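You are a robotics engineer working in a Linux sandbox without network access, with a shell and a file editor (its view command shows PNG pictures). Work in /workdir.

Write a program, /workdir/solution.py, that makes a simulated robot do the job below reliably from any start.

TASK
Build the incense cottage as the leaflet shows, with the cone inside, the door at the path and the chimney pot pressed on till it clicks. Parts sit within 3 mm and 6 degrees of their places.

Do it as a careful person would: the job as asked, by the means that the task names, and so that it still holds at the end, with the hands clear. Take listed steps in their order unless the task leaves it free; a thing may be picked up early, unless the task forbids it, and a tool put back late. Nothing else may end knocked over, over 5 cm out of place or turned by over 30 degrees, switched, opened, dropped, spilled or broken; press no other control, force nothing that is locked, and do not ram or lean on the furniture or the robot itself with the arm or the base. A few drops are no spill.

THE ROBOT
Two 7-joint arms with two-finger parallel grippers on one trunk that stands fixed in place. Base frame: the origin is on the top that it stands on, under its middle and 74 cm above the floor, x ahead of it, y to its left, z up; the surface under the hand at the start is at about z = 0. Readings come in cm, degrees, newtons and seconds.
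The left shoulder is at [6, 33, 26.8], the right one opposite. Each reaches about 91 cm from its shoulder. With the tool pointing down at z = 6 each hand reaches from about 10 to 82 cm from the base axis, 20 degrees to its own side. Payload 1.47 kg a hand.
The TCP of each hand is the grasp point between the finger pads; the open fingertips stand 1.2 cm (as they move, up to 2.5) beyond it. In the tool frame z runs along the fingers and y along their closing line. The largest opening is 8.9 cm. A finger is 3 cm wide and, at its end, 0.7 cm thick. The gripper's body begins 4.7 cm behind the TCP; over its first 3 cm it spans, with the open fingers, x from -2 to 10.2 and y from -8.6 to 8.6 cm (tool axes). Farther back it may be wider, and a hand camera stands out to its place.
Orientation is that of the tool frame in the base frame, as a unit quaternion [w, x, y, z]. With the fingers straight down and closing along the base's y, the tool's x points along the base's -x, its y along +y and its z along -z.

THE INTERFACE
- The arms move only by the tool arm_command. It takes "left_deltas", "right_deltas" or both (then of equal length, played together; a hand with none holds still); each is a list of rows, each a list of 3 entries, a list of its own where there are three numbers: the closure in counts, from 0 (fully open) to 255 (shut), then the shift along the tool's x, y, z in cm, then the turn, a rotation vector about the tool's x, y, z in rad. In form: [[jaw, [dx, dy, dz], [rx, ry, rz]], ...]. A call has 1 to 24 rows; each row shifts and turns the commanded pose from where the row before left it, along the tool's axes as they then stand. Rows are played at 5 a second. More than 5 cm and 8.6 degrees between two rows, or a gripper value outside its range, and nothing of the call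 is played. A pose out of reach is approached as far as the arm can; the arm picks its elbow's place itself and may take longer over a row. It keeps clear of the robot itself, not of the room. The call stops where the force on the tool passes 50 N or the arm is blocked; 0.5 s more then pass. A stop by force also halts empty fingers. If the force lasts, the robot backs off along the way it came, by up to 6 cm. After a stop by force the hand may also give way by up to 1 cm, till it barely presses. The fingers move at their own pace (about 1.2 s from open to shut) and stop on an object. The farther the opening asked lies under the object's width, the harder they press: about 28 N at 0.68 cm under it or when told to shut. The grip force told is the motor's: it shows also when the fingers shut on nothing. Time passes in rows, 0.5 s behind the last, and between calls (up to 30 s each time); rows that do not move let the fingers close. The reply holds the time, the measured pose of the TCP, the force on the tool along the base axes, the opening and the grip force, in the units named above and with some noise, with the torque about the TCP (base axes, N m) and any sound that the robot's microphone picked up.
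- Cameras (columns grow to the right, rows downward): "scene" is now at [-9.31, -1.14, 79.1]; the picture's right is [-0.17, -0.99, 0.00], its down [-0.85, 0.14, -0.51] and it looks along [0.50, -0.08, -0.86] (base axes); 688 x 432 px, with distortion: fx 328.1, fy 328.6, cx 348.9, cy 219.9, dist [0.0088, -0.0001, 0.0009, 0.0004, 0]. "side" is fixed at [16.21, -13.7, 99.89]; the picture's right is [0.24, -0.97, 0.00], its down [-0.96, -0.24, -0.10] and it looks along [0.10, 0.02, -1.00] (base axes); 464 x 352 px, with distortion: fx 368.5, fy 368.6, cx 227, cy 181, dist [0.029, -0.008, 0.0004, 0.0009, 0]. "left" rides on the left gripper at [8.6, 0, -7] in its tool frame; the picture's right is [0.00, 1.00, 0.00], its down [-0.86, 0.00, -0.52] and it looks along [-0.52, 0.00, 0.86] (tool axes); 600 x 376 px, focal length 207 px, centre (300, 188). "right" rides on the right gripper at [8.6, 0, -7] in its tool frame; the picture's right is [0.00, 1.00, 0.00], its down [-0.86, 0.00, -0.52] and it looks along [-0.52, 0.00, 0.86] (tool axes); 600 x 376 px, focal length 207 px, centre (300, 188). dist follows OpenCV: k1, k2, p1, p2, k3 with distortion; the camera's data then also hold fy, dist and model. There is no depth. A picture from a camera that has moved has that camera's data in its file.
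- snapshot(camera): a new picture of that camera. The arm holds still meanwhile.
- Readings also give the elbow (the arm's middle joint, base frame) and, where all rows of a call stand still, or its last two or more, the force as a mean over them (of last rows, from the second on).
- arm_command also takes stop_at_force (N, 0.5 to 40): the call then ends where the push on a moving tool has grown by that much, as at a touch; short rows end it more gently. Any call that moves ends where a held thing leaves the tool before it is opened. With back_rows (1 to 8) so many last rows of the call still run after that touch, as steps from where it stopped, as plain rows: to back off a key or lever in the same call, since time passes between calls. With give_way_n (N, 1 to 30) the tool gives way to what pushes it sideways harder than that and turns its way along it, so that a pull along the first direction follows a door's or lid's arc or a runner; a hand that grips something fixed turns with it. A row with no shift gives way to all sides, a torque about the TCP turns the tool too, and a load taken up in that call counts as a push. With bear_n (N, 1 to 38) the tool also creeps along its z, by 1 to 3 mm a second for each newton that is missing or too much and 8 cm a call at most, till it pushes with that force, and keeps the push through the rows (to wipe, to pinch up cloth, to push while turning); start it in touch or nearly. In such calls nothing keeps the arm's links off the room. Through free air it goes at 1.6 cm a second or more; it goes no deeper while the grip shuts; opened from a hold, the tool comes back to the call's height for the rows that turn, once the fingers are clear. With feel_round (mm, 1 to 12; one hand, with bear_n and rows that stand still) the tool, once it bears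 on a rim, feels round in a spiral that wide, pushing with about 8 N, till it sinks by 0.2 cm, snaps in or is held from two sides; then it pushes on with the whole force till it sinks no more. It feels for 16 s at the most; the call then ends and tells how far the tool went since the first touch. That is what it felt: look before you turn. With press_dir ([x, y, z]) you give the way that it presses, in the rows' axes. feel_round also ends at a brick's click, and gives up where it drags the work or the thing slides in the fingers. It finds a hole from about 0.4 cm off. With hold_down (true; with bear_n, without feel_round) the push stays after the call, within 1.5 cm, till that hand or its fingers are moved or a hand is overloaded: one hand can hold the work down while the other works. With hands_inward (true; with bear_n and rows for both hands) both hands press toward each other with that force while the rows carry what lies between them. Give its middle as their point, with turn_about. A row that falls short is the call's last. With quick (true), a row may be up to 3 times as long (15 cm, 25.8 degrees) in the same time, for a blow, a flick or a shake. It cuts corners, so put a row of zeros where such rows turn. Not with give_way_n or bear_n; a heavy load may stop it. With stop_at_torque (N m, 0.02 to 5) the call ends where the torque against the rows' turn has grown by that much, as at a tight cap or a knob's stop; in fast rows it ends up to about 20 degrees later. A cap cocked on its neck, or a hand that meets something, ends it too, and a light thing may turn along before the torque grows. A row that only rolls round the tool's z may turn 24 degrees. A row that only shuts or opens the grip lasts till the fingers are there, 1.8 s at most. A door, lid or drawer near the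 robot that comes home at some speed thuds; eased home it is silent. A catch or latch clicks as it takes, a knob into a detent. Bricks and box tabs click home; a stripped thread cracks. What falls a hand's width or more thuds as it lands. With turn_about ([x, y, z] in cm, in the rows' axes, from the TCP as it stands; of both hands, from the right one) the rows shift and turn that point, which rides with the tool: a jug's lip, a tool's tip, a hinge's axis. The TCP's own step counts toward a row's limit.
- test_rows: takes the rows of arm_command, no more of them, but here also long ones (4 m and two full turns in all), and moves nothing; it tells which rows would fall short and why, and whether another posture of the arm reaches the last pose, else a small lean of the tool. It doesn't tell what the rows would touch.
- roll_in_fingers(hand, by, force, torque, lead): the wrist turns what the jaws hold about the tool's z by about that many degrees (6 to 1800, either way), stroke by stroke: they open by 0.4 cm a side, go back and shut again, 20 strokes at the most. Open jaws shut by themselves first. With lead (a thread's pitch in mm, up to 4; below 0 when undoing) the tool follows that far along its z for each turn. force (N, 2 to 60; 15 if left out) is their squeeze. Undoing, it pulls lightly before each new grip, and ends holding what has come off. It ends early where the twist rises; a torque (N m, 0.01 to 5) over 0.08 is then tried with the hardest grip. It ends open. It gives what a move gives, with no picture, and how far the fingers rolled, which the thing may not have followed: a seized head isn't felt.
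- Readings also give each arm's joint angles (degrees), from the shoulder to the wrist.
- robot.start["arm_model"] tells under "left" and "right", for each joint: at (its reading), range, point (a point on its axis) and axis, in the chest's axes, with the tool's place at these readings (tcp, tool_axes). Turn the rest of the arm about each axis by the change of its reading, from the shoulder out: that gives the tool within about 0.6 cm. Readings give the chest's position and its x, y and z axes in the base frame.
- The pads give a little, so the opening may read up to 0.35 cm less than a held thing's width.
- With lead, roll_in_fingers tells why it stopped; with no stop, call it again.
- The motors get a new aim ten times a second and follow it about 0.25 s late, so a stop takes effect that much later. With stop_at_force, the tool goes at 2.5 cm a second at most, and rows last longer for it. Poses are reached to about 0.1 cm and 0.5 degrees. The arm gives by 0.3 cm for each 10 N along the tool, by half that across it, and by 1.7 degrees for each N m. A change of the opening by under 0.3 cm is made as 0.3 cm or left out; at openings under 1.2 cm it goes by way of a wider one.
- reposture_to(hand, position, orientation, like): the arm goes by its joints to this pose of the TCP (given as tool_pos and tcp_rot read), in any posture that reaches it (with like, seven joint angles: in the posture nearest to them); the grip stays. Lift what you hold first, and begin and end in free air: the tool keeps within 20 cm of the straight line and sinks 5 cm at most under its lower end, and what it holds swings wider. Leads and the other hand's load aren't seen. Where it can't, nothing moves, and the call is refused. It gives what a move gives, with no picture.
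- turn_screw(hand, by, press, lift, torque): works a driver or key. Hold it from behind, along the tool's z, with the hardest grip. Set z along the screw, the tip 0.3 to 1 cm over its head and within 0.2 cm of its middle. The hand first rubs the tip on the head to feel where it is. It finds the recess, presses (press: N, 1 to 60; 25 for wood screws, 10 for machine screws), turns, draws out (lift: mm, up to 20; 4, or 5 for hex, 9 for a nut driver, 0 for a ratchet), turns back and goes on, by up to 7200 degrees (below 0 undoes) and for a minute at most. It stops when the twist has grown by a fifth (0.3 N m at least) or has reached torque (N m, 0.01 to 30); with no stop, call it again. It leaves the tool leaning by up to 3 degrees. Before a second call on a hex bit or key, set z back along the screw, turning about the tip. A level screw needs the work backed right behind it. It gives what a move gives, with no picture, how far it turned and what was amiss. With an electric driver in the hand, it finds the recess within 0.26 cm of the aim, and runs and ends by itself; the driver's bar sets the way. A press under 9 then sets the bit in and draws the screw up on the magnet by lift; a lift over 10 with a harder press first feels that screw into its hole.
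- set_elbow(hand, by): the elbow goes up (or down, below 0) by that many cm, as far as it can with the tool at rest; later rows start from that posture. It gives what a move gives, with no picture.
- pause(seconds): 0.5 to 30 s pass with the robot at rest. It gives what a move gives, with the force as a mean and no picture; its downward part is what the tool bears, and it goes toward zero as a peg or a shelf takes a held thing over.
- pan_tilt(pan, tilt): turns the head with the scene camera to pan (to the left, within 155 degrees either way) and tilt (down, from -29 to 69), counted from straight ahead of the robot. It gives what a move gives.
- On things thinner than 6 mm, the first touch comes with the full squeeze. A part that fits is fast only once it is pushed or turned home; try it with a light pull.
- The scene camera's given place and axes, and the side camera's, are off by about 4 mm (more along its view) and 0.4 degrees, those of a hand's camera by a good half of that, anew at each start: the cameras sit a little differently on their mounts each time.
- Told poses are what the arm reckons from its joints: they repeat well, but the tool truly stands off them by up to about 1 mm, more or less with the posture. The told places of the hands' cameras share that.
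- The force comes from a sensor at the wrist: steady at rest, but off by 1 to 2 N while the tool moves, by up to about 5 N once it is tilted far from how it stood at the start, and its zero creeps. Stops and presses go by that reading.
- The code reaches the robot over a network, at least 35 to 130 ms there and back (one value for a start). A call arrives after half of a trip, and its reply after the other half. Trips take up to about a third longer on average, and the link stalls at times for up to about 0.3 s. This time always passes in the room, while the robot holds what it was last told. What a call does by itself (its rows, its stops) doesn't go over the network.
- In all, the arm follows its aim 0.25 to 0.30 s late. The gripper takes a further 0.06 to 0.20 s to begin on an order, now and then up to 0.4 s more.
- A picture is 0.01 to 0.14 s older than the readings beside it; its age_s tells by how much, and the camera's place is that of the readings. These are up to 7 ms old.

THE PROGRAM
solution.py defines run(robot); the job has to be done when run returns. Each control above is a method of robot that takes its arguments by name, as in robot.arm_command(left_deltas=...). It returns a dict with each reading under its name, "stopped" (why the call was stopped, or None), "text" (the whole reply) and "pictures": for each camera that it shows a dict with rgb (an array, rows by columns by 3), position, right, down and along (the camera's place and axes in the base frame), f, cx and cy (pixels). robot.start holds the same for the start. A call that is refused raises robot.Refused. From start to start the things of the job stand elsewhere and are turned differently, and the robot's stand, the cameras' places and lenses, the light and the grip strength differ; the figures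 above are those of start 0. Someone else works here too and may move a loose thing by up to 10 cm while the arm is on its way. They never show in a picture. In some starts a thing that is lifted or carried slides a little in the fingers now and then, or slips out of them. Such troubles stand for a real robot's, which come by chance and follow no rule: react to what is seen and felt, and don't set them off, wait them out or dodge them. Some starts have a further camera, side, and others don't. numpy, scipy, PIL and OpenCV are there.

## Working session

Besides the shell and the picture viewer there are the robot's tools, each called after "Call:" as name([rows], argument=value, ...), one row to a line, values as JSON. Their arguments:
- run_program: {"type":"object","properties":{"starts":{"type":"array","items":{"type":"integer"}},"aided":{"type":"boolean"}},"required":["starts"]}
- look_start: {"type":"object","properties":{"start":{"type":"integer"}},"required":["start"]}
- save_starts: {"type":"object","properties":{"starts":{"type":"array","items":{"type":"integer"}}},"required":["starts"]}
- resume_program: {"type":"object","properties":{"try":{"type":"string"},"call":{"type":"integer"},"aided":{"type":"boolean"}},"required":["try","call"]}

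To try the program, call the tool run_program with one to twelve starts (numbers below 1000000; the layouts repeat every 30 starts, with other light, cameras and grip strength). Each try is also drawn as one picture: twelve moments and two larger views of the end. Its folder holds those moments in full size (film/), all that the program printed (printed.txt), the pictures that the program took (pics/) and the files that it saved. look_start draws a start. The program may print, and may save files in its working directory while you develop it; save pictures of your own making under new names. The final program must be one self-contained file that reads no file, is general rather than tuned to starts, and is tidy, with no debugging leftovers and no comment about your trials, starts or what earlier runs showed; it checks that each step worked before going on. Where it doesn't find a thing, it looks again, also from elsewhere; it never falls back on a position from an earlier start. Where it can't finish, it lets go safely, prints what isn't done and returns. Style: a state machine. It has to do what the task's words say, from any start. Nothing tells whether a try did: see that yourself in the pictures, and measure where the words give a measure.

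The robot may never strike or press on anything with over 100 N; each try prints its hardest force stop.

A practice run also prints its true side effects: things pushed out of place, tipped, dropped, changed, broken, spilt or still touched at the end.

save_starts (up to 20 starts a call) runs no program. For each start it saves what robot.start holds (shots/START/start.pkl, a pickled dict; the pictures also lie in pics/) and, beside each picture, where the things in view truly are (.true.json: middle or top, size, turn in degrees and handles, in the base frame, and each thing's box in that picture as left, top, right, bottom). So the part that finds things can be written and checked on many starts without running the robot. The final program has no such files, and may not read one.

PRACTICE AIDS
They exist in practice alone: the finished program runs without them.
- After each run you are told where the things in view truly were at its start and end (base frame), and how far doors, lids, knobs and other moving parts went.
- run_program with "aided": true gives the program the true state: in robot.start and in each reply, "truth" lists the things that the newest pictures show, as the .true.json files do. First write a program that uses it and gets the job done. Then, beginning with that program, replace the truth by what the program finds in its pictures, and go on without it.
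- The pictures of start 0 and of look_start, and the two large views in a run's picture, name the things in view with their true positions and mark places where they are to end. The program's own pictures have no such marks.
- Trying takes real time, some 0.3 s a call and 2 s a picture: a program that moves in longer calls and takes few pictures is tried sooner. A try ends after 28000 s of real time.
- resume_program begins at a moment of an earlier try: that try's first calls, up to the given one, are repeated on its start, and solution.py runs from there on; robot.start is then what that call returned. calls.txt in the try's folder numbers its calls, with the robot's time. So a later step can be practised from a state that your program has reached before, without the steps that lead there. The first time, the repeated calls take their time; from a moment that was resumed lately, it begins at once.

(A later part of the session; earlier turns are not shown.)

View /workdir/runs/054_start117/film.png

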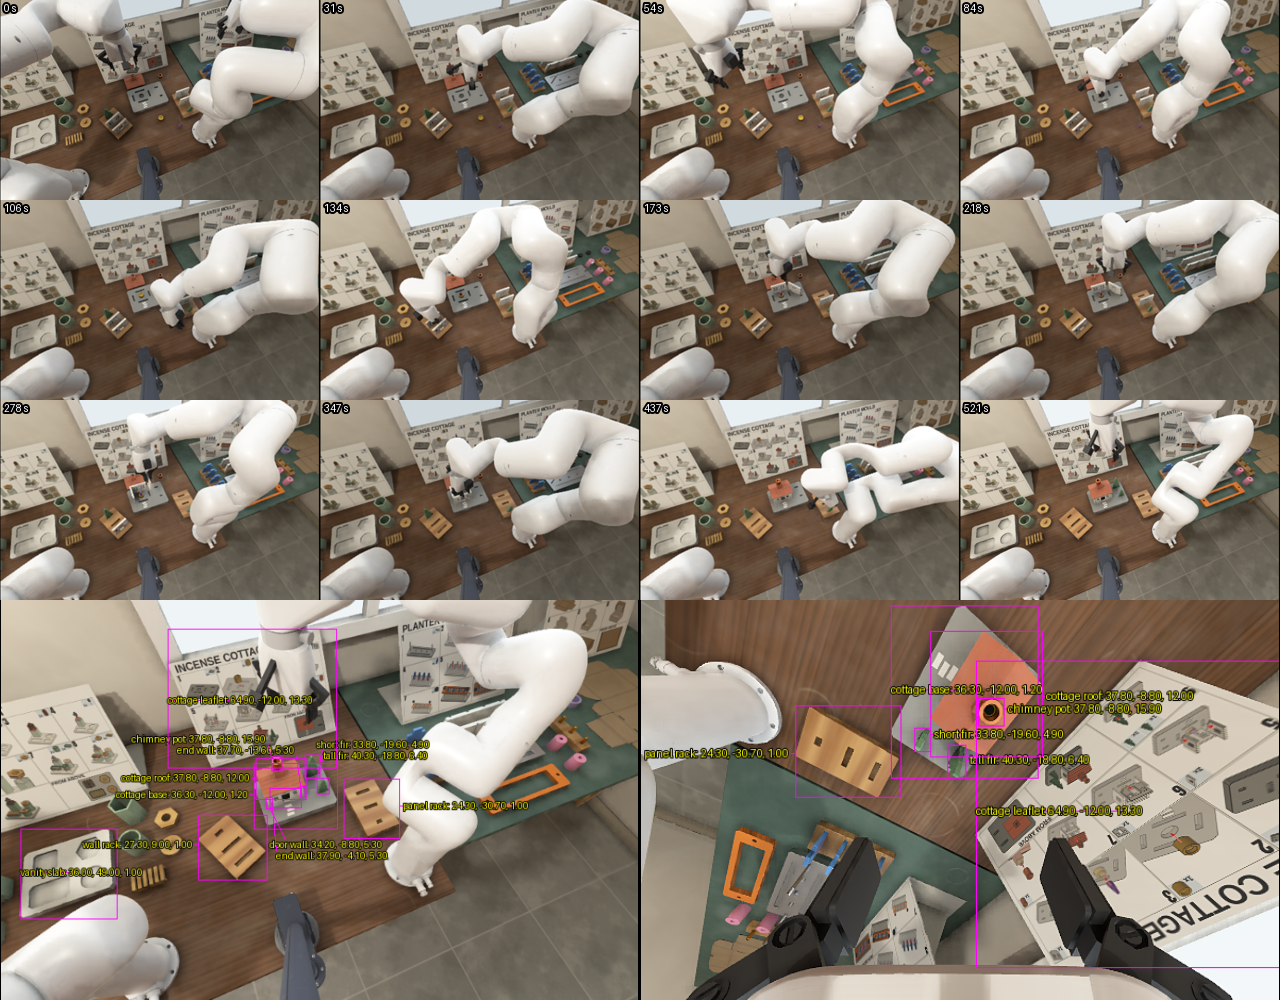

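```bash
cd /workdir && sed -n 1,520p solution.py
```

```text
"""Build the incense cottage with the right arm, guided by its hand camera and its force sensor.

Each part is found by fitting a model of it to the pictures, gripped, measured again in the fingers,
lowered into its seat by feel, and then checked from two sides. A part that has been moved or has
slipped out is searched for, stood up if need be, and fitted anew. The state machine is Builder.
"""

import collections
import contextlib
import functools
import itertools
import re

import cv2
import numpy as np
from scipy.spatial import ConvexHull
from scipy.spatial.transform import Rotation

# ------------------------------------------------------------------ geometry
# Lengths are in cm, angles in degrees; a pose is a 4 x 4 matrix.

X, Y, Z = np.eye(3)


def pose(place=(0, 0, 0), turn=None):
    out = np.eye(4)
    out[:3, 3] = place
    if turn is not None:
        out[:3, :3] = turn
    return out


def rot(axis, degrees):
    return Rotation.from_rotvec(np.asarray(axis, float) * np.radians(degrees)).as_matrix()


def flat(x, y, z, yaw):
    return pose((x, y, z), rot(Z, yaw))


def shifted(at, by):
    return pose(at[:3, 3] + by, at[:3, :3])


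def inverse(at):
    return pose(-at[:3, :3].T @ at[:3, 3], at[:3, :3].T)


def carry(at, points):
    return np.asarray(points, float) @ at[:3, :3].T + at[:3, 3]


def rotvec(turn):
    return Rotation.from_matrix(turn).as_rotvec()


def twist(six):
    """The pose of a shift (cm) and a rotation vector (rad)."""
    return pose(six[:3], Rotation.from_rotvec(six[3:]).as_matrix())


def yaw_of(at):
    return np.degrees(np.arctan2(at[1, 0], at[0, 0]))


def norm(v, axis=-1):
    return np.linalg.norm(v, axis=axis)


def unit(v):
    v = np.asarray(v, float)
    return v / np.maximum(norm(v), 1e-9)[..., None]


def between(a, b):
    """The angle between two directions."""
    return np.degrees(np.arccos(np.clip(unit(a) @ unit(b), -1, 1)))


def turn_onto(a, b):
    """The least turn that takes one direction to another."""
    return rot(unit(np.cross(a, b)), between(a, b))


def first(entry):
    return entry[0]


def apart(a, b):
    """Distance and angle between two poses."""
    return norm(a[:3, 3] - b[:3, 3]), np.degrees(norm(rotvec(a[:3, :3].T @ b[:3, :3])))


class Solid:
    """A convex body: its corners, its bounding planes and its edges."""

    def __init__(self, corners):
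        self.corners = np.array(corners, float)
        hull = ConvexHull(self.corners)
        self.planes = np.unique(hull.equations.round(5) + 0.0, axis=0)
        self.facets = self.corners[hull.simplices]
        self.edges = []
        for i, (facet, others) in enumerate(zip(hull.simplices, hull.neighbors)):
            for k, j in enumerate(others):
                n1, n2 = hull.equations[[i, j], :3]
                if i < j and n1 @ n2 < 0.9999:
                    self.edges.append((*self.corners[np.delete(facet, k)], n1, n2))

    def depth(self, points):
        """Signed distance of the points from the surface (never too large), negative inside."""
        return (points @ self.planes[:, :3].T + self.planes[:, 3]).max(axis=-1)

    def scatter(self, step):
        """Points strewn over the surface, about a step apart."""
        a, b, c = self.facets.transpose(1, 0, 2)
        area = norm(np.cross(b - a, c - a)) / 2
        random = np.random.default_rng(0)
        picks = random.choice(len(area), int(area.sum() / step ** 2) + 1, p=area / area.sum())
        return (self.facets[picks] * random.dirichlet((1, 1, 1), len(picks))[..., None]).sum(axis=1)

    def hides(self, eye, points, slack=0.03):
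        """Whether the solid stands between the eye and each point."""
        start = self.planes[:, :3] @ eye + self.planes[:, 3] + slack
        rate = (points - eye) @ self.planes[:, :3].T
        cut = -start / np.where(np.abs(rate) < 1e-9, 1e-9, rate)
        enter = np.where(rate < -1e-9, cut, 0).max(axis=1)
        leave = np.where(rate >= -1e-9, cut, 1).min(axis=1)
        return np.maximum(enter, 0) < np.minimum(leave, 1)


def box(x0, x1, y0, y1, z0, z1):
    return Solid(list(itertools.product((x0, x1), (y0, y1), (z0, z1))))


def plate(outline, thickness):
    """A convex outline in x and z, thick along y."""
    return Solid([(x, y, z) for x, z in outline for y in (-thickness / 2, thickness / 2)])


def circle(radius, z, x=0.0, y=0.0, sides=24):
    angles = np.arange(sides) * 2 * np.pi / sides
    return [(x + radius * np.cos(a), y + radius * np.sin(a), z) for a in angles]


def turned(*profile):
    """A round body from (radius, z) pairs."""
    return Solid([p for radius, z in profile for p in circle(radius, z)])


def oblong(x, y, length, width, z):
    return [(x + a * length / 2, y + b * width / 2, z) for a, b in ((-1, -1), (1, -1), (1, 1), (-1, 1))]


def thin_out(points, count):
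    return points[np.linspace(0, len(points) - 1, min(count, len(points))).astype(int)]


class Shape:
    """A thing's model: convex solids, and marks (outlines drawn on a face, with that face's normal).

    It is kept as points along its edges, for fitting, and points on its faces, for finding.
    """

    def __init__(self, colour, solids, marks=(), step=0.25):
        self.colour, self.solids = colour, solids
        self.corners = np.vstack([s.corners for s in solids])
        self.middle = (self.corners.min(axis=0) + self.corners.max(axis=0)) / 2
        self.radius = norm(self.corners - self.middle).max()
        lines = [edge for solid in solids for edge in solid.edges]
        for outline, normal in marks:
            ring = np.array(outline, float)
            lines += [(a, b, normal, normal) for a, b in zip(ring, np.roll(ring, -1, axis=0))]
        rows = []
        for a, b, n1, n2 in lines:
            count = max(1, round(norm(b - a) / step))
            rows += [(a + (b - a) * (k + 0.5) / count, unit(b - a), n1, n2) for k in range(count)]
        point, along, n1, n2 = np.array(rows).transpose(1, 0, 2)
        side = unit(n1 - n2) * 0.02
        bare = (self.depth(point + 0.01 * n1 - side) > 0) & (self.depth(point + 0.01 * n2 + side) > 0)
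        bare &= (self.depth(point + 0.01 * n1 + side) > 0) & (self.depth(point + 0.01 * n2 - side) > 0)
        self.point, self.along, self.n1, self.n2 = point[bare], along[bare], n1[bare], n2[bare]
        bend = (self.n1 * self.n2).sum(axis=1)
        self.is_mark = bend > 0.99995
        self.is_sharp = (bend < 0.85) | self.is_mark
        self.skin = np.vstack([self.point[~self.is_mark]] + [s.scatter(2 * step) for s in solids])
        self.skin = self.skin[self.depth(self.skin) > -0.01]

    def depth(self, points):
        return np.min([s.depth(points) for s in self.solids], axis=0)

    def hides(self, at, eye, points):
        """Whether the shape stands between the eye and each point."""
        back = inverse(at)
        eye, points = carry(back, eye), carry(back, points)
        near = norm(np.cross(unit(points - eye), self.middle - eye)) < self.radius
        if near.any():
            near[near] = np.any([s.hides(eye, points[near]) for s in self.solids], axis=0)
        return near


def lowest(shape, at):
    return (shape.corners @ at[2, :3]).min() + at[2, 3]


def highest(shape, at):
    return (shape.corners @ at[2, :3]).max() + at[2, 3]


def resting(shape, turn, place):
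    """The pose, turned so, with the shape's middle over a place and its lowest point at that height."""
    return pose(place - turn @ shape.middle * (1, 1, 0) - lowest(shape, pose(turn=turn)) * Z, turn)


def clearance(points, things):
    """About how far each point is from the nearest of the things."""
    return np.min([shape.depth(carry(inverse(at), points)) for shape, at in things], axis=0)


ROOMY = 2.0


def gap(shape, at, other, other_at):
    """About how far two things are apart, up to ROOMY."""
    least = ROOMY
    if norm(carry(at, shape.middle) - carry(other_at, other.middle)) < shape.radius + other.radius + ROOMY:
        for a, b, a_in_b in ((shape, other, inverse(other_at) @ at), (other, shape, inverse(at) @ other_at)):
            points = carry(a_in_b, a.skin)
            near = ((points > b.corners.min(axis=0) - ROOMY) & (points < b.corners.max(axis=0) + ROOMY)).all(axis=1)
            least = b.depth(points[near]).min(initial=least)
    return least


# ------------------------------------------------------------------- the kit
# Walls and firs lie in their x-z plane, with z = 0 at the shoulder above the tab.

THICK, TAB, WALL_HEIGHT = 0.9, 0.85, 6.6
BASE_TOP, RACK_TOP = 2.4, 2.0
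HOUSE = (-3.2, 1.4)


def tab(width):
    return box(-width / 2, width / 2, -THICK / 2, THICK / 2, -TAB, 0)


def wall(width, tab_width, openings):
    marks = [([(x0, side * THICK / 2, z0), (x1, side * THICK / 2, z0), (x1, side * THICK / 2, z1),
               (x0, side * THICK / 2, z1)], side * Y) for x0, x1, z0, z1 in openings for side in (-1, 1)]
    return Shape("pale", [box(-width / 2, width / 2, -THICK / 2, THICK / 2, 0, WALL_HEIGHT), tab(tab_width)], marks)


def panes(middle):
    return [(middle + a, middle + b, z0, z1)
            for a, b in ((-1.15, -0.2), (0.2, 1.15)) for z0, z1 in ((2.5, 3.6), (4.0, 5.1))]


def fir(half, height, tab_width):
    tiers = [plate([(s * w * half, z * height) for w, z in ((low, z0), (high, z1)) for s in (-1, 1)], THICK)
             for low, high, z0, z1 in ((1.0, 0.5, 0, 0.32), (0.76, 0.32, 0.32, 0.645), (0.54, 0.095, 0.645, 1))]
    return Shape("green", tiers + [tab(tab_width)], step=0.2)


def base_shape():
    outline = [(a * x, b * y) for a in (-1, 1) for b in (-1, 1) for x, y in ((9.7, 7.5), (10.5, 6.7))]
    x, y = HOUSE
    slots = [(x, y + 3.55, 5.7, 1), (x, y - 3.55, 5.7, 1), (x + 4.75, y, 1, 4.1), (x - 4.75, y, 1, 4.1),
             (6.8, 4.0, 2.3, 1), (7.6, -2.5, 1.5, 1)]
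    stones = [(-3.2, -3.7, 2, 0.9), (-2.9, -5.0, 2, 0.9), (-3.3, -6.3, 2, 0.9)]
    marks = [oblong(*slot, BASE_TOP) for slot in slots + stones] + [circle(1.46, BASE_TOP, x, y)]
    return Shape("pale", [Solid([(a, b, z) for a, b in outline for z in (0, BASE_TOP)])],
                 [(mark, Z) for mark in marks], step=0.35)


def rack_shape(slots):
    return Shape(None, [box(-5, 5, -8, 8, 0, RACK_TOP)],
                 [(oblong(0, y, length, 1, RACK_TOP), Z) for y, length in slots], step=0.4)


def roof_shape():
    gable = [(x, s * y, z) for x in (-5.7, 5.7) for s in (-1, 1) for y, z in ((4.62, 0.68), (4.62, 1.05), (0, 3.95))]
    return Shape("red", [Solid(gable), box(-4.2, 4.2, -3.0, 3.0, 0, 0.7), box(-1.3, 1.3, -1.3, 1.3, 2.9, 6.37),
                         turned((0.79, 6.37), (0.79, 7.05), (0.52, 7.25))])


BASE = base_shape()
CUP = Shape("gold", [turned((1.25, 0), (1.37, 0.12), (1.37, 2.2))], [(circle(0.96, 2.21), Z)])
CONE = Shape("purple", [turned((0.66, 0), (0.78, 0.12), (0.78, 0.67), (0.3, 3.4))], step=0.15)
POT = Shape("orange", [turned((1.07, 0), (1.07, 2.0)), turned((1.05, 1.85), (1.2, 2.35), (1.2, 2.48))],
            [(circle(0.8, 2.5), Z), (circle(0.8, -0.01), -Z)])
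ROOF = roof_shape()
WINDOWS, DOOR = panes(-2.05) + panes(2.05), [(-1.2, 1.2, 0.3, 4.85), (-3.35, -2.05, 3.1, 4.8), (2.05, 3.35, 3.1, 4.8)]
WINDOW_WALL, DOOR_WALL, END_WALL = wall(8.4, 5.6, WINDOWS), wall(8.4, 5.6, DOOR), wall(8.0, 4.0, panes(0))
OPENINGS = {WINDOW_WALL: WINDOWS, DOOR_WALL: DOOR, END_WALL: panes(0)}
TALL_FIR = fir(2.3, 8.8, 2.2)
SHORT_FIR = fir(1.8, 5.8, 1.4)
TABS = {WINDOW_WALL: 5.6, DOOR_WALL: 5.6, END_WALL: 4.0, TALL_FIR: 2.2, SHORT_FIR: 1.4}
RACK_SLOTS = ((-5.2, 5.7), (0, 5.7), (5.2, 2.3)), ((-5.2, 4.1), (0, 4.1), (5.2, 1.5))
RACKS = {rack_shape(slots): slots for slots in RACK_SLOTS}

# What else is in the way: the table, the leaflet, unknown things beside the kit, and the robot itself.
TABLE = Shape(None, [box(-100, 100, -100, 100, -5, 0)], step=50)
LEAFLET = Shape(None, [plate([(0, 0), (12, 26.5), (20, 26.5), (20, 0)], 140)], step=6)
UNKNOWN = Shape(None, [box(-30, 30, 0, 40, 0, 12)], step=6)
POLE = Shape(None, [turned((8, 0), (8, 19)), box(-12, 3, -3, 3, 0, 60)], step=4)
COLUMN = Shape("pale", [turned((6.4, 0), (6.4, 1.5)), turned((5.2, 0), (5.2, 30))], step=3)
ROBOT = [(POLE, pose()), (COLUMN, pose((6, 33, 0))), (COLUMN, pose((6, -33, 0)))]
KEEP_OUT = Shape(None, [turned((7.4, 0), (7.4, 12))], step=3), pose((6, -33, 0))

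# ----------------------------------------------------------------- the hands

FULL_OPENING = 8.9


def tip_reach(opening):
    """How far beyond the TCP the fingertips stand: the fingers swing on links of 5.5 cm."""
    return np.sqrt(5.5 ** 2 - (opening / 2 - 0.9) ** 2) - 3.0


@functools.lru_cache(maxsize=None)
def hand_shape(millimetres, camera):
    """Fingers, links and housing in the tool frame, with or without the camera on its bracket."""
    tip, half = tip_reach(millimetres / 10), millimetres / 20
    solids = [Solid([(a * x, b * y, z) for a in (-1, 1) for b in (-1, 1)
                     for x, y, z in ((2.7, 5.2, -6.3), (3.9, 5.6, -13.0), (4.3, 4.3, -29.0))])]
    for side in (-1, 1):
        for width, outline in (
                (1.55, [(half, tip), (half + 0.7, tip), (half + 0.7, tip - 4.3), (half, tip - 4.3)]),
                (0.9, [(half, tip - 0.9), (half + 1.25, tip - 0.9), (half + 1.25, tip - 4.3), (half, tip - 4.3)]),
                (1.5, [(half + 0.2, tip - 4.1), (half + 1.6, tip - 3.9), (half + 3.6, tip - 5.7),
                       (half + 3.9, tip - 6.6), (5.2, -9.6), (1.2, -7.4)])):
            solids.append(Solid([(x, side * y, z) for x in (-width, width) for y, z in outline]))
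    if camera:
        solids += [box(7.0, 10.8, -2.2, 2.2, -10.0, -6.0), box(3.0, 9.0, -1.0, 1.0, -14.0, -8.0),
                   box(-6.5, -3.5, -1.5, 1.5, -14.0, -9.0)]
    return Shape(None, solids, step=0.5)


def hand(opening, camera=True):
    return hand_shape(int(round(np.clip(opening, 0, FULL_OPENING) * 10)), camera)


# -------------------------------------------------------------------- seeing

# Each colour is a choice of ranges: hue, saturation, and brightness relative to the base's grey.
COLOURS = {
    "pale": [((-999, 999), (-1, 0.17), (0.42, 9))],
    "white": [((-999, 999), (-1, 0.17), (1.13, 9))],
    None: [((-999, 999), (-9, 9), (-9, 9))],
    "gold": [((27, 58), (0.56, 2), (0.15, 9)), ((41, 62), (0.35, 2), (0.5, 9)), ((33, 70), (0.12, 2), (1.25, 9))],
    "purple": [((250, 315), (0.2, 0.8), (0.15, 9))],
    "green": [((85, 146), (0.15, 0.6), (0.15, 9))],
    "red": [((2, 17), (0.36, 0.8), (0.22, 9))],
    "orange": [((-5, 26), (0.63, 2), (-1, 9)), ((12, 30), (0.38, 2), (1.0, 9))],
}


class Camera:
    """What has been learnt of a hand camera: how it sits on its mount, and how it sees the base's grey."""

    def __init__(self):
        self.correction = np.zeros(6)
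        self.grey = np.full(3, 160.0)
        self.calibrated = False


class Picture:
    """A hand camera's picture, with the pose and opening of the hand that took it."""

    def __init__(self, data, camera, tool, opening):
        self.camera, self.tool, self.opening = camera, tool, opening
        self.rgb = cv2.GaussianBlur(np.asarray(data["rgb"], np.float32), (0, 0), 0.6)
        u, _, vt = np.linalg.svd(np.column_stack([data["right"], data["down"], data["along"]]))
        self.told = pose(data["position"], u @ vt)
        self.focal = np.array([data["f"], data.get("fy", data["f"])])
        self.centre = np.array([data["cx"], data["cy"]]) - 0.5
        self.size = np.array(self.rgb.shape[1::-1])
        self.refresh()

    def refresh(self):
        """Take over the camera's present calibration."""
        self.eye = self.told @ twist(self.camera.correction)
        self.maps = {}
        self.covered = np.zeros(self.rgb.shape[:2], np.uint8)
        self.cover(hand(self.opening, False), self.tool, 3 if self.camera.calibrated else 15)

    def balance(self):
        """A first guess at the camera's grey: the colour of the palest things in view."""
        rgb = self.rgb[(self.covered == 0) & (self.rgb.max(axis=2) < 250)]
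        self.camera.grey = 0.9 * np.median(rgb[rgb.min(axis=1) >= np.percentile(rgb.min(axis=1), 90)], axis=0)

    def cover(self, shape, at, margin):
        """Leave out the pixels of a thing that rides with the camera."""
        self.covered |= cv2.dilate(self.silhouette(shape, at), np.ones((margin, margin)))

    def pixels(self, in_camera):
        return in_camera[..., :2] / np.maximum(in_camera[..., 2:], 0.2) * self.focal + self.centre

    def project(self, points):
        return self.pixels(carry(inverse(self.eye), points))

    def silhouette(self, shape, at):
        mask = np.zeros(self.rgb.shape[:2], np.uint8)
        for solid in shape.solids:
            corners = carry(inverse(self.eye) @ at, solid.corners)
            ahead, behind = corners[corners[:, 2] > 1], corners[corners[:, 2] <= 1]
            cuts = [a + (b - a) * (a[2] - 1) / (a[2] - b[2]) for a in ahead for b in behind]
            if len(ahead):
                outline = np.int32(np.round(8 * self.pixels(np.array([*ahead, *cuts]))))
                cv2.fillConvexPoly(mask, cv2.convexHull(outline), 1, shift=3)
        return mask

    def at(self, image, pixels):
        index = np.clip(np.rint(pixels), 0, self.size - 1).astype(np.int32)
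        return image[index[..., 1], index[..., 0]]

    def shows(self, pixels):
        """Whether these pixels lie in the picture and are not covered by the hand."""
        return ((pixels > 2) & (pixels < self.size - 3)).all(axis=-1) & (self.at(self.covered, pixels) == 0)

    def sees(self, points, others):
        """Whether these points are in view, and not behind one of the other things."""
        seen = self.shows(self.project(points))
        for other, other_at in others:
            seen[seen] = ~other.hides(other_at, self.eye[:3, 3], points[seen])
        return seen

    def colour(self, name):
        """For each pixel, how well it has this colour: 0 to 1."""
        if name not in self.maps:
            hsv = cv2.cvtColor(np.float32(self.rgb / self.camera.grey / 2), cv2.COLOR_RGB2HSV)
            values = (hsv[..., 0] + 30) % 360 - 30, hsv[..., 1], 2 * hsv[..., 2]
            self.maps[name] = np.max([
                np.min([np.clip(0.5 + np.minimum(v - low, high - v) / soft, 0, 1)
                        for v, (low, high), soft in zip(values, ranges, (4, 0.1, 0.15))], axis=0)
                for ranges in COLOURS[name]], axis=0).astype(np.float32)
        return self.maps[name]

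    def outline(self, shape, at, others=()):
        """The shape's edge points that can be seen: their indices, pixels, and normals in the picture.

        A normal points out of the shape where the edge is part of its silhouette, which is also told.
        """
        eye, turn = self.eye[:3, 3], at[:3, :3]
        points = carry(at, shape.point)
        view = (eye - points) @ turn
        front1, front2 = (shape.n1 * view).sum(axis=1) > 0, (shape.n2 * view).sum(axis=1) > 0
        rim = front1 != front2
        steep = (shape.n1 * unit(view)).sum(axis=1) > 0.25
        wanted = rim | (front1 & shape.is_sharp & (steep | ~shape.is_mark))
        index = np.flatnonzero(wanted & (points[:, 2] > -0.3))
        index = index[self.sees(points[index], [(shape, at), *others])]
        pixels = self.project(points[index])
        normals = unit(self.project(points[index] + 0.01 * shape.along[index] @ turn.T) - pixels)[:, ::-1] * (1, -1)
        outward = self.project(points[index] + 0.01 * (shape.n1 + shape.n2)[index] @ turn.T) - pixels
        normals *= np.where((normals * outward).sum(axis=1) < 0, -1, 1)[:, None]
        return index, pixels, normals, rim[index]

    def edges(self, pixels, normals, rim, colour, reach):
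        """Seek an edge along each normal; gives its offset in pixels and its strength."""
        if not len(pixels):
            return np.zeros(0), np.zeros(0)
        steps = np.arange(-reach - 1, reach + 1.01, 0.5)
        line = pixels[:, None] + steps[:, None] * normals[:, None]
        aside = (normals[:, ::-1] * (1, -1))[:, None]

        def across(image):
            return sum(cv2.remap(image, np.float32(line + k * aside), None, cv2.INTER_CUBIC,
                                 borderMode=cv2.BORDER_REPLICATE) for k in (-1, 0, 1)) / 3

        rgb, own = across(self.rgb), across(self.colour(colour))
        rise = norm(rgb[:, 2:] - rgb[:, :-2])
        rise = np.hypot(rise, 25 * rim[:, None] * np.maximum(own[:, :-2] - own[:, 2:], 0))
        before, here, after = rise[:, :-2], rise[:, 1:-1], rise[:, 2:]
        peaks = np.where((here > before) & (here >= after) & self.shows(line[:, 2:-2]), here, 0)
        best = (np.sqrt(peaks) * np.exp(-0.5 * (steps[2:-2] / reach) ** 2)).argmax(axis=1)
        a, b, c, strength = (v[np.arange(len(best)), best] for v in (before, here, after, peaks))
        return steps[2:-2][best] + np.clip(0.25 * (a - c) / np.minimum(a - 2 * b + c, -1e-6), -0.3, 0.3), strength


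EDGE_STRENGTH = 5.0


def votes(normals):
    """Weights for edge points, 1 on average, such that the edges of each direction count alike."""
    weights = 1 / (3 + ((normals @ normals.T) ** 8).sum(axis=1))
    return weights * len(weights) / max(weights.sum(), 1e-9)


def adjust(scene, sigma, reaches):
    """Find the numbers for which models' edges lie best on the pictures' edges.

    scene(numbers) lists (picture, its eye, shape, its pose, the things that may hide it).
    The numbers are expected near zero, within sigma. Gives them and their covariance.
    """
    sigma = np.asarray(sigma, float)
    numbers, prior = np.zeros(len(sigma)), np.diag(sigma ** -2)
    weight_sum = prior
    for reach in reaches:
        matches = []
        for picture, eye, shape, at, others in scene(numbers):
            picture.eye = eye
            index, pixels, normals, rim = picture.outline(shape, at, others)
            offset, strength = picture.edges(pixels, normals, rim, shape.colour, reach)
            good = strength > EDGE_STRENGTH
            matches.append((shape.point[index[good]], (pixels + offset[:, None] * normals)[good], normals[good],
                            (votes(normals) * np.minimum(strength / 15, 1))[good]))

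        def misses(trial):
            return np.concatenate([((picture.pixels(carry(inverse(eye) @ at, points)) - found) * normals).sum(axis=1)
                                   for (picture, eye, _, at, _), (points, found, normals, _)
                                   in zip(scene(trial), matches)])

        miss, trust = misses(numbers), np.concatenate([m[3] for m in matches])
        slope = np.column_stack([(misses(numbers + step) - miss) / 1e-4 for step in 1e-4 * np.eye(len(sigma))])
        step = np.zeros(len(sigma))
        for scale in reach * np.array([2, 1, 0.7, 0.5, 0.4, 0.4]):
            weighted = slope.T * trust / (1 + ((miss + slope @ step) / scale) ** 2) ** 2
            weight_sum = weighted @ slope + prior
            step = -np.linalg.solve(weight_sum, weighted @ miss + prior @ numbers)
        numbers = numbers + step
    return numbers, np.linalg.inv(weight_sum)
```

```bash
cd /workdir && sed -n 520,980p solution.py
```

```text
    return numbers, np.linalg.inv(weight_sum)


def nudged(at, frame, numbers):
    """A pose shifted along and turned about the axes of a frame."""
    return frame @ twist(numbers) @ inverse(frame) @ at


# How far a pose may be off: shifts in cm, then turns in rad.
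STANDING = (1.0, 1.0, 0.004, 1e-4, 1e-4, 0.2)
UPRIGHT = (1.0, 1.0, 0.1, 1e-4, 1e-4, 0.2)
ANYHOW = (1.0, 1.0, 1.0, 0.3, 0.3, 0.3)
IN_SEAT = (0.04, 0.04, 0.04, 0.005, 0.005, 0.01)


def fit(pictures, shape, at, others=(), sigma=STANDING, frame=None):
    """The pose near the given one that fits the pictures best. sigma is told in a frame, or at the shape's middle."""
    frame = pose(carry(at, shape.middle)) if frame is None else frame

    def scene(numbers):
        moved = nudged(at, frame, numbers)
        return [(picture, picture.eye, shape, moved, others) for picture in pictures]

    return nudged(at, frame, adjust(scene, sigma, (7, 4.5, 2.5, 1.5, 1.5))[0])


def evidence(pictures, shape, at, others=()):
    """How well the pictures bear out a pose, 0 to 1: edges where it has them, and its colour (or glare) within.

    Gives None where they show too little of that place to tell.
    """
    on_edge, weights, coloured, in_view = [], [], [], 0
    points = carry(at, shape.middle + 0.9 * (thin_out(shape.skin, 200) - shape.middle))
    for picture in pictures:
        index, pixels, normals, rim = picture.outline(shape, at, others)
        offset, strength = picture.edges(pixels, normals, rim, shape.colour, 2.0)
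        on_edge.append((np.abs(offset) < 1.0) & (strength > EDGE_STRENGTH))
        weights.append(votes(normals) * np.where(rim | shape.is_mark[index] | on_edge[-1], 1, 0.3))
        seen = picture.sees(points, others)
        pixels = picture.project(points[seen])
        glare = picture.at(picture.rgb, pixels).max(axis=1, initial=0) > 240
        coloured.append(np.maximum(picture.at(picture.colour(shape.colour), pixels), glare))
        in_view = max(in_view, seen.mean())
    on_edge, coloured = np.concatenate(on_edge), np.concatenate(coloured)
    if len(on_edge) < (15 if in_view > 0.25 else 60) or not len(coloured):
        return None
    return float(np.average(on_edge, weights=np.concatenate(weights)) * min(1.0, coloured.mean() / 0.7))


def calibrate(camera, pictures, base, others):
    """Find how the camera sits on its mount from pictures of the base; gives the base's pose."""
    def placed(numbers):
        return nudged(base, pose(base[:3, 3]), [*numbers[6:8], -base[2, 3], 0, 0, numbers[8]])

    def scene(numbers):
        correction = twist(camera.correction + numbers[:6])
        return [(picture, picture.told @ correction, BASE, placed(numbers), others) for picture in pictures]

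    numbers, _ = adjust(scene, [0.3] * 3 + [0.005] * 3 + [1, 1, 0.1], (9, 6, 4, 2.5, 1.5, 1.5))
    base = placed(numbers)
    camera.correction = camera.correction + numbers[:6]
    camera.calibrated = True
    plain = carry(base, [(x, y, BASE_TOP) for x in np.arange(3, 9.5, 0.5) for y in (-6, -5, -4, -1, 0, 1, 2, 6)])
    greys = []
    for picture in pictures:
        picture.refresh()
        pixels = picture.project(plain)
        greys.append(picture.at(picture.rgb, pixels[picture.shows(pixels)]))
    if sum(map(len, greys)):
        camera.grey = np.median(np.vstack(greys), axis=0)
    return base


def face_match(pictures, at, others):
    """For each kind of wall, how well its openings match where the face of a wall at this pose is not plain."""
    x, z = (v.ravel() for v in np.meshgrid(np.arange(-3.6, 3.7, 0.15), np.arange(1.5, 6.1, 0.15)))
    holes = np.array([np.any([(x > x0) & (x < x1) & (z > z0) & (z < z1) for x0, x1, z0, z1 in openings], axis=0)
                      for openings in OPENINGS.values()])
    basis = np.column_stack([x ** 0, x, z, x * x, x * z, z * z])
    total, area_sum = np.zeros(len(holes)), 300.0
    for picture in pictures:
        side = np.sign(carry(inverse(at), picture.eye[:3, 3])[1])
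        points = carry(at, np.column_stack([x, np.full_like(x, side * THICK / 2), z]))
        seen = picture.sees(points, others)
        if seen.mean() > 0.7:
            pixels = picture.project(points)
            rgb, plain = picture.at(picture.rgb, pixels), seen & ~holes.any(axis=0)
            stray = np.sqrt(norm(rgb - basis @ np.linalg.lstsq(basis[plain], rgb[plain], rcond=None)[0]))
            area = cv2.contourArea(cv2.convexHull(np.float32(pixels[seen])))
            total += area * np.nan_to_num(np.corrcoef(stray[seen], holes[:, seen])[0, 1:])
            area_sum += area
    return dict(zip(OPENINGS, total / area_sum))


class Search:
    """Seeks a shape by its colour, among the things that are known.

    Pixels that show a thing of its colour tell nothing; nor does the want of colour where a thing may hide it.
    Against the base, which is pale too, a wall shows only where it is brighter.
    """

    def __init__(self, pictures, shape, known):
        self.pictures, self.shape, self.known = pictures, shape, known
        self.gap = float(np.clip(shape.radius * 0.07, 0.25, 0.7))
        self.inner = shape.middle + 0.85 * (thin_out(shape.skin, 40) - shape.middle)
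        outermost = shape.solids[0].depth(shape.point) < 0.01 if shape is ROOF else ~shape.is_mark
        self.border = thin_out(np.flatnonzero(outermost), 120)
        self.maps, self.telling = [], []
        for picture in pictures:
            colour, telling = picture.colour(shape.colour).copy(), np.float32(picture.covered == 0)
            telling[[0, -1]] = telling[:, [0, -1]] = 0
            for other, at in known:
                inside = picture.silhouette(other, at) > 0
                tinged = other.radius > 3 * shape.radius and colour[inside].sum() > 0.2 * inside.sum()
                if other is BASE and shape.colour == "pale":
                    colour[inside] = picture.colour("white")[inside]
                    telling[inside] *= np.maximum(colour[inside], 0.4)
                elif other.colour == shape.colour or tinged or other is LEAFLET:
                    telling[inside] = 0
                elif other not in (BASE, *RACKS):
                    telling[inside] *= colour[inside] > 0.5
            self.maps.append(colour * (telling > 0))
            self.telling.append(telling)

    def mean(self, images, points_and_weights):
        """The images' mean over sets of points (for each picture its own), and how many points tell."""
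        total, count = 0, 0
        for picture, image, mask, (points, weights) in zip(self.pictures, images, self.telling, points_and_weights):
            pixels = picture.project(points)
            seen = picture.at(mask, pixels) * weights
            total, count = total + (picture.at(image, pixels) * seen).sum(axis=-1), count + seen.sum(axis=-1)
        return total / np.maximum(count, 1), count

    def score(self, poses, gap):
        """Poses score by the shape's colour on its faces and just within its outline, and the want of it outside."""
        shape, scores = self.shape, np.zeros(len(poses))
        points = self.inner @ poses[:, :3, :3].transpose(0, 2, 1) + poses[:, None, :3, 3]
        inside, count = self.mean(self.maps, itertools.repeat((points, 1.0)))
        keep = (inside > 0.45) & (count > 0.6 * len(self.inner))
        points, n1, n2, along = (v[self.border] @ poses[keep, :3, :3].transpose(0, 2, 1)
                                 for v in (shape.point, shape.n1, shape.n2, shape.along))
        points += poses[keep, None, :3, 3]
        within, beyond = [], []
        for picture in self.pictures:
            view = picture.eye[:3, 3] - points
            out = unit(np.cross(along, view))
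            out *= gap * np.sign((out * (n1 + n2)).sum(axis=-1, keepdims=True))
            rim = 1.0 * (((n1 * view).sum(axis=-1) > 0) != ((n2 * view).sum(axis=-1) > 0))
            within.append((points - 0.6 * out, rim))
            beyond.append((points + out, rim))
        scores[keep] = (inside[keep] + self.mean(self.maps, within)[0]) / 2 - 0.8 * self.mean(self.maps, beyond)[0]
        return scores * count / (count + 0.3 * len(self.inner))

    def climb(self, at, sigma):
        """Better a pose by random trials, in ever smaller steps."""
        random = np.random.default_rng(0)
        for share in (0.6, 0.5, 0.4, 0.3, 0.2, 0.15):
            steps = random.normal(size=(int(25 * sum(s > 0.15 for s in sigma)), 6)) * sigma * share
            steps[0] = 0
            trials = np.array([nudged(at, pose(carry(at, self.shape.middle)), step) for step in steps])
            scores = self.score(trials, self.gap * (0.3 + 1.5 * share))
            at = trials[scores.argmax()]
        return scores.max(), at

    def places(self, points):
        """Those points where the shape's middle may be: near its colour, and neither in a thing nor in mid-air."""
        grown = [cv2.dilate(image, np.ones((7, 7))) for image in self.maps]
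        points = points[self.mean(grown, itertools.repeat((points[:, None], 1.0)))[0] > 0.55]
        room = clearance(points, self.known + [(TABLE, pose())])
        return points[(room > -0.3) & (room < 1.4 * self.shape.radius)]

    def poses(self, rests, low, high, sigma, count):
        """Likely poses, the best first: within sigma of one of the rests (poses at x = y = 0), between two corners."""
        (x0, y0), (x1, y1) = low, high
        step, middle = 1.6 * self.gap, self.shape.middle
        grid = np.array([(x, y, 0) for x in np.arange(x0, x1, step) for y in np.arange(y0, y1, step)]).reshape(-1, 3)
        found, likely = [], {}
        for rest in rests:
            x, y, z = carry(rest, middle)
            level = round(z * 2)
            if level not in likely:
                likely[level] = self.places(grid + z * Z)[:, :2]
            trials = np.repeat(rest[None], len(likely[level]), axis=0)
            trials[:, :2, 3] += likely[level] - (x, y)
            scores = self.score(trials, 1.3 * self.gap)
            found += [(scores[k], trials[k]) for k in np.argsort(-scores)[:30] if scores[k] > 0.25]
        best = []
        for _, at in sorted(found, key=lambda entry: -entry[0]):
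            if len(best) < count and all(norm(carry(at, middle) - carry(other, middle)) > 0.3 * self.shape.radius + 0.6
                                         or apart(at, other)[1] > 40 for other in best):
                best.append(at)
        return [at for _, at in sorted((self.climb(at, sigma) for at in best), key=lambda entry: -entry[0])]


# -------------------------------------------------------------------- moving

DOWN = np.diag([-1.0, 1.0, -1.0])
STILL = [0.0, 0.0, 0.0]
WRIST, KNUCKLE_OFFSET, KNUCKLE_RADIUS = 24.7, 7.6, 5.5


def pointing_down(yaw):
    return rot(Z, yaw) @ DOWN


HIGH = 33.0
HOME, HOME_POSTURE = pose((36, -12, HIGH), pointing_down(200)), [-9, -28, 36, 123, 16, 80, -1]


def tilt_of(at):
    return between(at[:3, 2], -Z)


def yaw_and_lean(at):
    """Split a tool's orientation into a yaw and, after it, a lean about a level axis (a rotation vector)."""
    axis = np.cross(-Z, at[:3, 2])
    lean = unit(axis) * np.radians(tilt_of(at))
    return yaw_of(Rotation.from_rotvec(-lean).as_matrix() @ at[:3, :3] @ DOWN), lean


def blend(a, b, share):
    turn = Rotation.from_rotvec(share * rotvec(a[:3, :3].T @ b[:3, :3])).as_matrix()
    return pose(a[:3, 3] + share * (b[:3, 3] - a[:3, 3]), a[:3, :3] @ turn)


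def at_height(at, z):
    return shifted(at, (z - at[2, 3]) * Z)


def raised(at, by):
    return shifted(at, by * Z)


def descent(goal, height):
    return [raised(goal, z) for z in np.linspace(height, 0, 5)[1:]]


def thin_way(poses):
    return [poses[k] for k in np.unique(np.linspace(0, len(poses) - 1, 8).round().astype(int))]


class Link:
    """The robot, its latest readings, and the sounds that it has heard."""

    def __init__(self, robot):
        self.robot, self.readings = robot, robot.start
        self.heard = []

    def call(self, control, **arguments):
        self.readings = getattr(self.robot, control)(**arguments)
        self.heard += re.findall("[a-z]+", str(self.readings.get("heard") or ""))
        return self.readings


class Arm:
    """One arm with its hand and camera. aim is the pose that it was last told."""

    def __init__(self, link, name):
        self.link, self.name = link, name
        self.side = 1 if name == "left" else -1
        self.shoulder = np.array([6.0, 33.0 * self.side, 26.8])
        self.camera = Camera()
        self.aim = self.tool
        self.jaw = 0
        self.settled = False

    def reading(self, what):
        return self.link.readings[f"{self.name}_{what}"]

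    @property
    def tool(self):
        w, x, y, z = self.reading("tcp_rot")
        return pose(self.reading("tool_pos"), Rotation.from_quat([x, y, z, w]).as_matrix())

    @property
    def opening(self):
        return self.reading("opening")

    @property
    def force(self):
        return np.array(self.reading("ft_force"))

    def rows(self, start, poses, step, turn):
        """Rows that lead from start through the poses, none longer than step and turn."""
        rows = []
        for goal in poses:
            distance, angle = apart(start, goal)
            count = max(1, int(np.ceil(max(distance / step, angle / turn) - 1e-6)))
            way = [blend(start, goal, k / count) for k in range(count + 1)]
            for a, b in zip(way, way[1:]):
                move = inverse(a) @ b
                rows.append([self.jaw, move[:3, 3].tolist(), rotvec(move[:3, :3]).tolist()])
            start = goal
        return rows

    def play(self, rows, **options):
        return self.link.call("arm_command", **{self.name + "_deltas": rows}, **options)

    def follow(self, poses, step=3.0, turn=8.0, settle=False, **options):
        """Move through the poses. Gives why the move was stopped, or None."""
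        rows = self.rows(self.aim, poses, step, turn) + [[self.jaw, STILL, STILL]] * (2 if settle else 0)
        for k in range(0, len(rows), 24):
            stopped = self.play(rows[k:k + 24], **options)["stopped"]
            if stopped:
                self.aim, self.settled = self.tool, False
                return stopped
        self.aim, self.settled = poses[-1], settle
        distance, angle = apart(self.aim, self.tool)
        if distance > 1.4 + 0.06 * norm(self.force) or angle > 6:
            self.aim = self.tool
            return "fell short"
        if settle and angle < 2:
            self.aim = blend(self.aim, self.tool, 0.6)
        return None

    def feel_round(self):
        """Feel for the hole with a held part that bears on its rim."""
        self.play([[self.jaw, STILL, STILL]] * 2, bear_n=8, feel_round=4, press_dir=(-self.tool[2, :3]).tolist())
        self.aim, self.settled = self.tool, False

    def wipe(self, shift):
        """Move by this shift while bearing down lightly."""
        self.play(self.rows(self.aim, [self.aim] * 3 + [shifted(self.aim, shift)], 0.5, 1), bear_n=5)
        self.aim, self.settled = self.tool, False

    def lift_to(self, z):
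        self.follow([at_height(self.aim, max(z, self.aim[2, 3]))])

    def keep_elbow_up(self):
        if self.reading("elbow")[2] < 40:
            with contextlib.suppress(self.link.robot.Refused):
                self.link.call("set_elbow", hand=self.name, by=20)

    def untwist(self):
        """Go by the joints to the home posture, if the hand is high up and the arm has drifted from that posture."""
        if self.tool[2, 3] > 23 and np.abs(np.subtract(self.reading("joint angles"), HOME_POSTURE)).max() > 65:
            with contextlib.suppress(self.link.robot.Refused):
                self.link.call("reposture_to", hand=self.name, position=HOME[:3, 3].tolist(), like=HOME_POSTURE,
                               orientation=np.roll(Rotation.from_matrix(HOME[:3, :3]).as_quat(), 1).tolist())
                self.aim, self.settled = self.tool, False

    def leave_column(self):
        """Draw away from the arm's own column: close by it, the arm goes neither up nor down."""
        out = (self.tool[:3, 3] - self.shoulder) * (1, 1, 0)
        if norm(out) < 14:
            self.follow([shifted(self.tool, 1.5 * (unit(out) + Z))])

    def set_opening(self, opening):
        self.jaw = int(np.clip(round(255 * (1 - opening / FULL_OPENING)), 0, 255))
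        self.play([[self.jaw, STILL, STILL]])

    def look(self):
        if not self.settled:
            self.link.call("pause", seconds=0.5)
            self.settled = True
        data = self.link.robot.snapshot(camera=self.name)["pictures"][self.name]
        return Picture(data, self.camera, self.tool, self.opening)

    def polar(self, at):
        """A tool pose seen from the shoulder: bearing, radius and height of the wrist, roll, and lean.

        Roll is the tool's yaw less the bearing; the last joint allows it from about 0 to 360.
        """
        yaw, lean = yaw_and_lean(at)
        wrist = at[:3, 3] - WRIST * at[:3, 2] - self.shoulder
        bearing = np.degrees(np.arctan2(wrist[1], wrist[0]))
        return np.array([bearing, norm(wrist[:2]), at[2, 3], (yaw - bearing) % 360, *lean])

    def arc(self, start, goal, from_here=True):
        """Poses from start to goal that swing round the shoulder and keep the last joint within its range."""
        a, b = self.polar(start), self.polar(goal)
        if from_here:
            a[3] -= 360 * round((a[3] - 180 - self.side * self.reading("joint angles")[6]) / 360)
        turn = abs(b[0] + b[3] - a[0] - a[3]) + np.degrees(norm(b[4:] - a[4:]))
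        count = int(max(apart(start, goal)[0] / 2.7, turn / 7.5)) + 1
        poses = []
        for k in range(1, count + 1):
            bearing, radius, z, roll, *lean = a + (b - a) * k / count
            axes = Rotation.from_rotvec(lean).as_matrix() @ pointing_down(bearing + roll)
            poses.append(at_height(pose(self.shoulder + radius * rot(Z, bearing)[:, 0] + WRIST * axes[:, 2], axes), z))
        return poses

    def knuckle(self, at):
        """The middle of the wrist's joint, which stands out from the tool's axis toward the shoulder."""
        wrist = at[:3, 3] - WRIST * at[:3, 2]
        inward = (self.shoulder - wrist) * (1, 1, 0)
        return wrist + KNUCKLE_OFFSET * unit(inward - (inward @ at[:3, 2]) * at[:3, 2])

    def strain(self, at):
        """A cost for how near a pose is to the ends of the arm's reach or of the last joint's range."""
        stretch = norm(at[:3, 3] - WRIST * at[:3, 2] - self.shoulder)
        folded = np.interp(tilt_of(at), (30, 45), (20.5, 28))
        radius = norm((at[:3, 3] - self.shoulder)[:2])
        off_middle = abs(self.polar(at)[3] - 170)
        return ((max(0, stretch - 64) ** 2 + max(0, 26 - stretch) ** 2) / 12 + 2 * max(0, folded - stretch) ** 2
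                + max(0, 15 - radius) ** 2 / 3 + max(0, off_middle - 125) ** 2 / 150)

    def reaches(self, poses):
        """Whether the arm can follow these poses from where it is."""
        rows = self.rows(self.aim, poses, 100, 100)
        try:
            return "fall short" not in self.link.robot.test_rows(**{self.name + "_deltas": rows})["text"]
        except self.link.robot.Refused:
            return False


# ----------------------------------------------------------------- the bench

ROUND = 10


class Thing:
    """A thing on the bench. It looks the same after a turn by period.

    at is its pose, where that is known; else last is its pose when it went missing, if it may still be there.
    seen is where its middle was seen last.
    """

    def __init__(self, name, shape, period, at=None):
        self.name, self.shape, self.period, self.at = name, shape, period, at
        self.last = self.seen = None
        self.placed = False

    @property
    def upright(self):
        return between(self.at[:3, 2], Z) < 1e-1

    def spins(self, step=None):
        return [flat(0, 0, 0, yaw) for yaw in range(0, 360, step or self.period)]

    def rests(self):
        """The poses in which it may be found standing, at x = y = 0."""
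        return [flat(0, 0, RACK_TOP if self.shape in TABS else 0, yaw) for yaw in range(0, min(self.period, 180), 10)]

    def tumbles(self):
        """Poses of all kinds, with its middle over x = y = 0, in which it may have come to rest after a fall."""
        shape = self.shape
        if shape in TABS:
            period = 90 if shape in OPENINGS else 360
            level = [rot(Z, yaw) @ rot(X, 90) for yaw in range(0, period, 10)]
            leaning = [rot(Z, yaw) @ rot(X, lean) @ rot(Y, spin) for lean in (0, 22, 45, 68)
                       for yaw in range(0, 360 if lean else 180, 20) for spin in range(0, period, 45)]
            rests = [*itertools.product(level, (0, 2.2, 8.8)), *itertools.product(leaning, (0, 1.2, 2.4))]
        else:
            turns = [rot(Z, yaw) @ rot(X, lean) @ rot(Z, spin) for lean in (0, 20, 45, 70, 90, 120, 150, 180)
                     for yaw in range(0, 360, 20 if lean % 180 else 360)
                     for spin in range(0, self.period, 45 if lean % 180 else 15)]
            rests = itertools.product(turns, np.arange(0, 10, 2.2) if shape is ROOF else np.arange(0, 16, 0.8))
        return [resting(shape, turn, (0, 0, z)) for turn, z in rests]

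    def flips(self):
        """Turns about its middle after which its outline is much the same."""
        turns = [rot(Y, angle) for angle in (90, 180, 270) if self.shape in (CUP, POT, *OPENINGS)]
        turns += [rot(X, angle) for angle in (90, 270) if self.shape in (CUP, POT)]
        return [pose()] + [pose(self.shape.middle, turn) @ pose(-self.shape.middle) for turn in turns]


STRAIGHT = [(0, 0, 2.3, 0), (0, 0, 1.6, 0)]
CORNER_BY_CORNER = [(0, 0, 8.6, 0), (-0.3, 0, 7.8, 8), (-0.3, 0, 6.6, 8), (0.2, 0, 6.6, 8), (0.3, 0, 6.0, 0),
                    (0, 0, 5.7, 0), (0, 0, 1.6, 0)]
```

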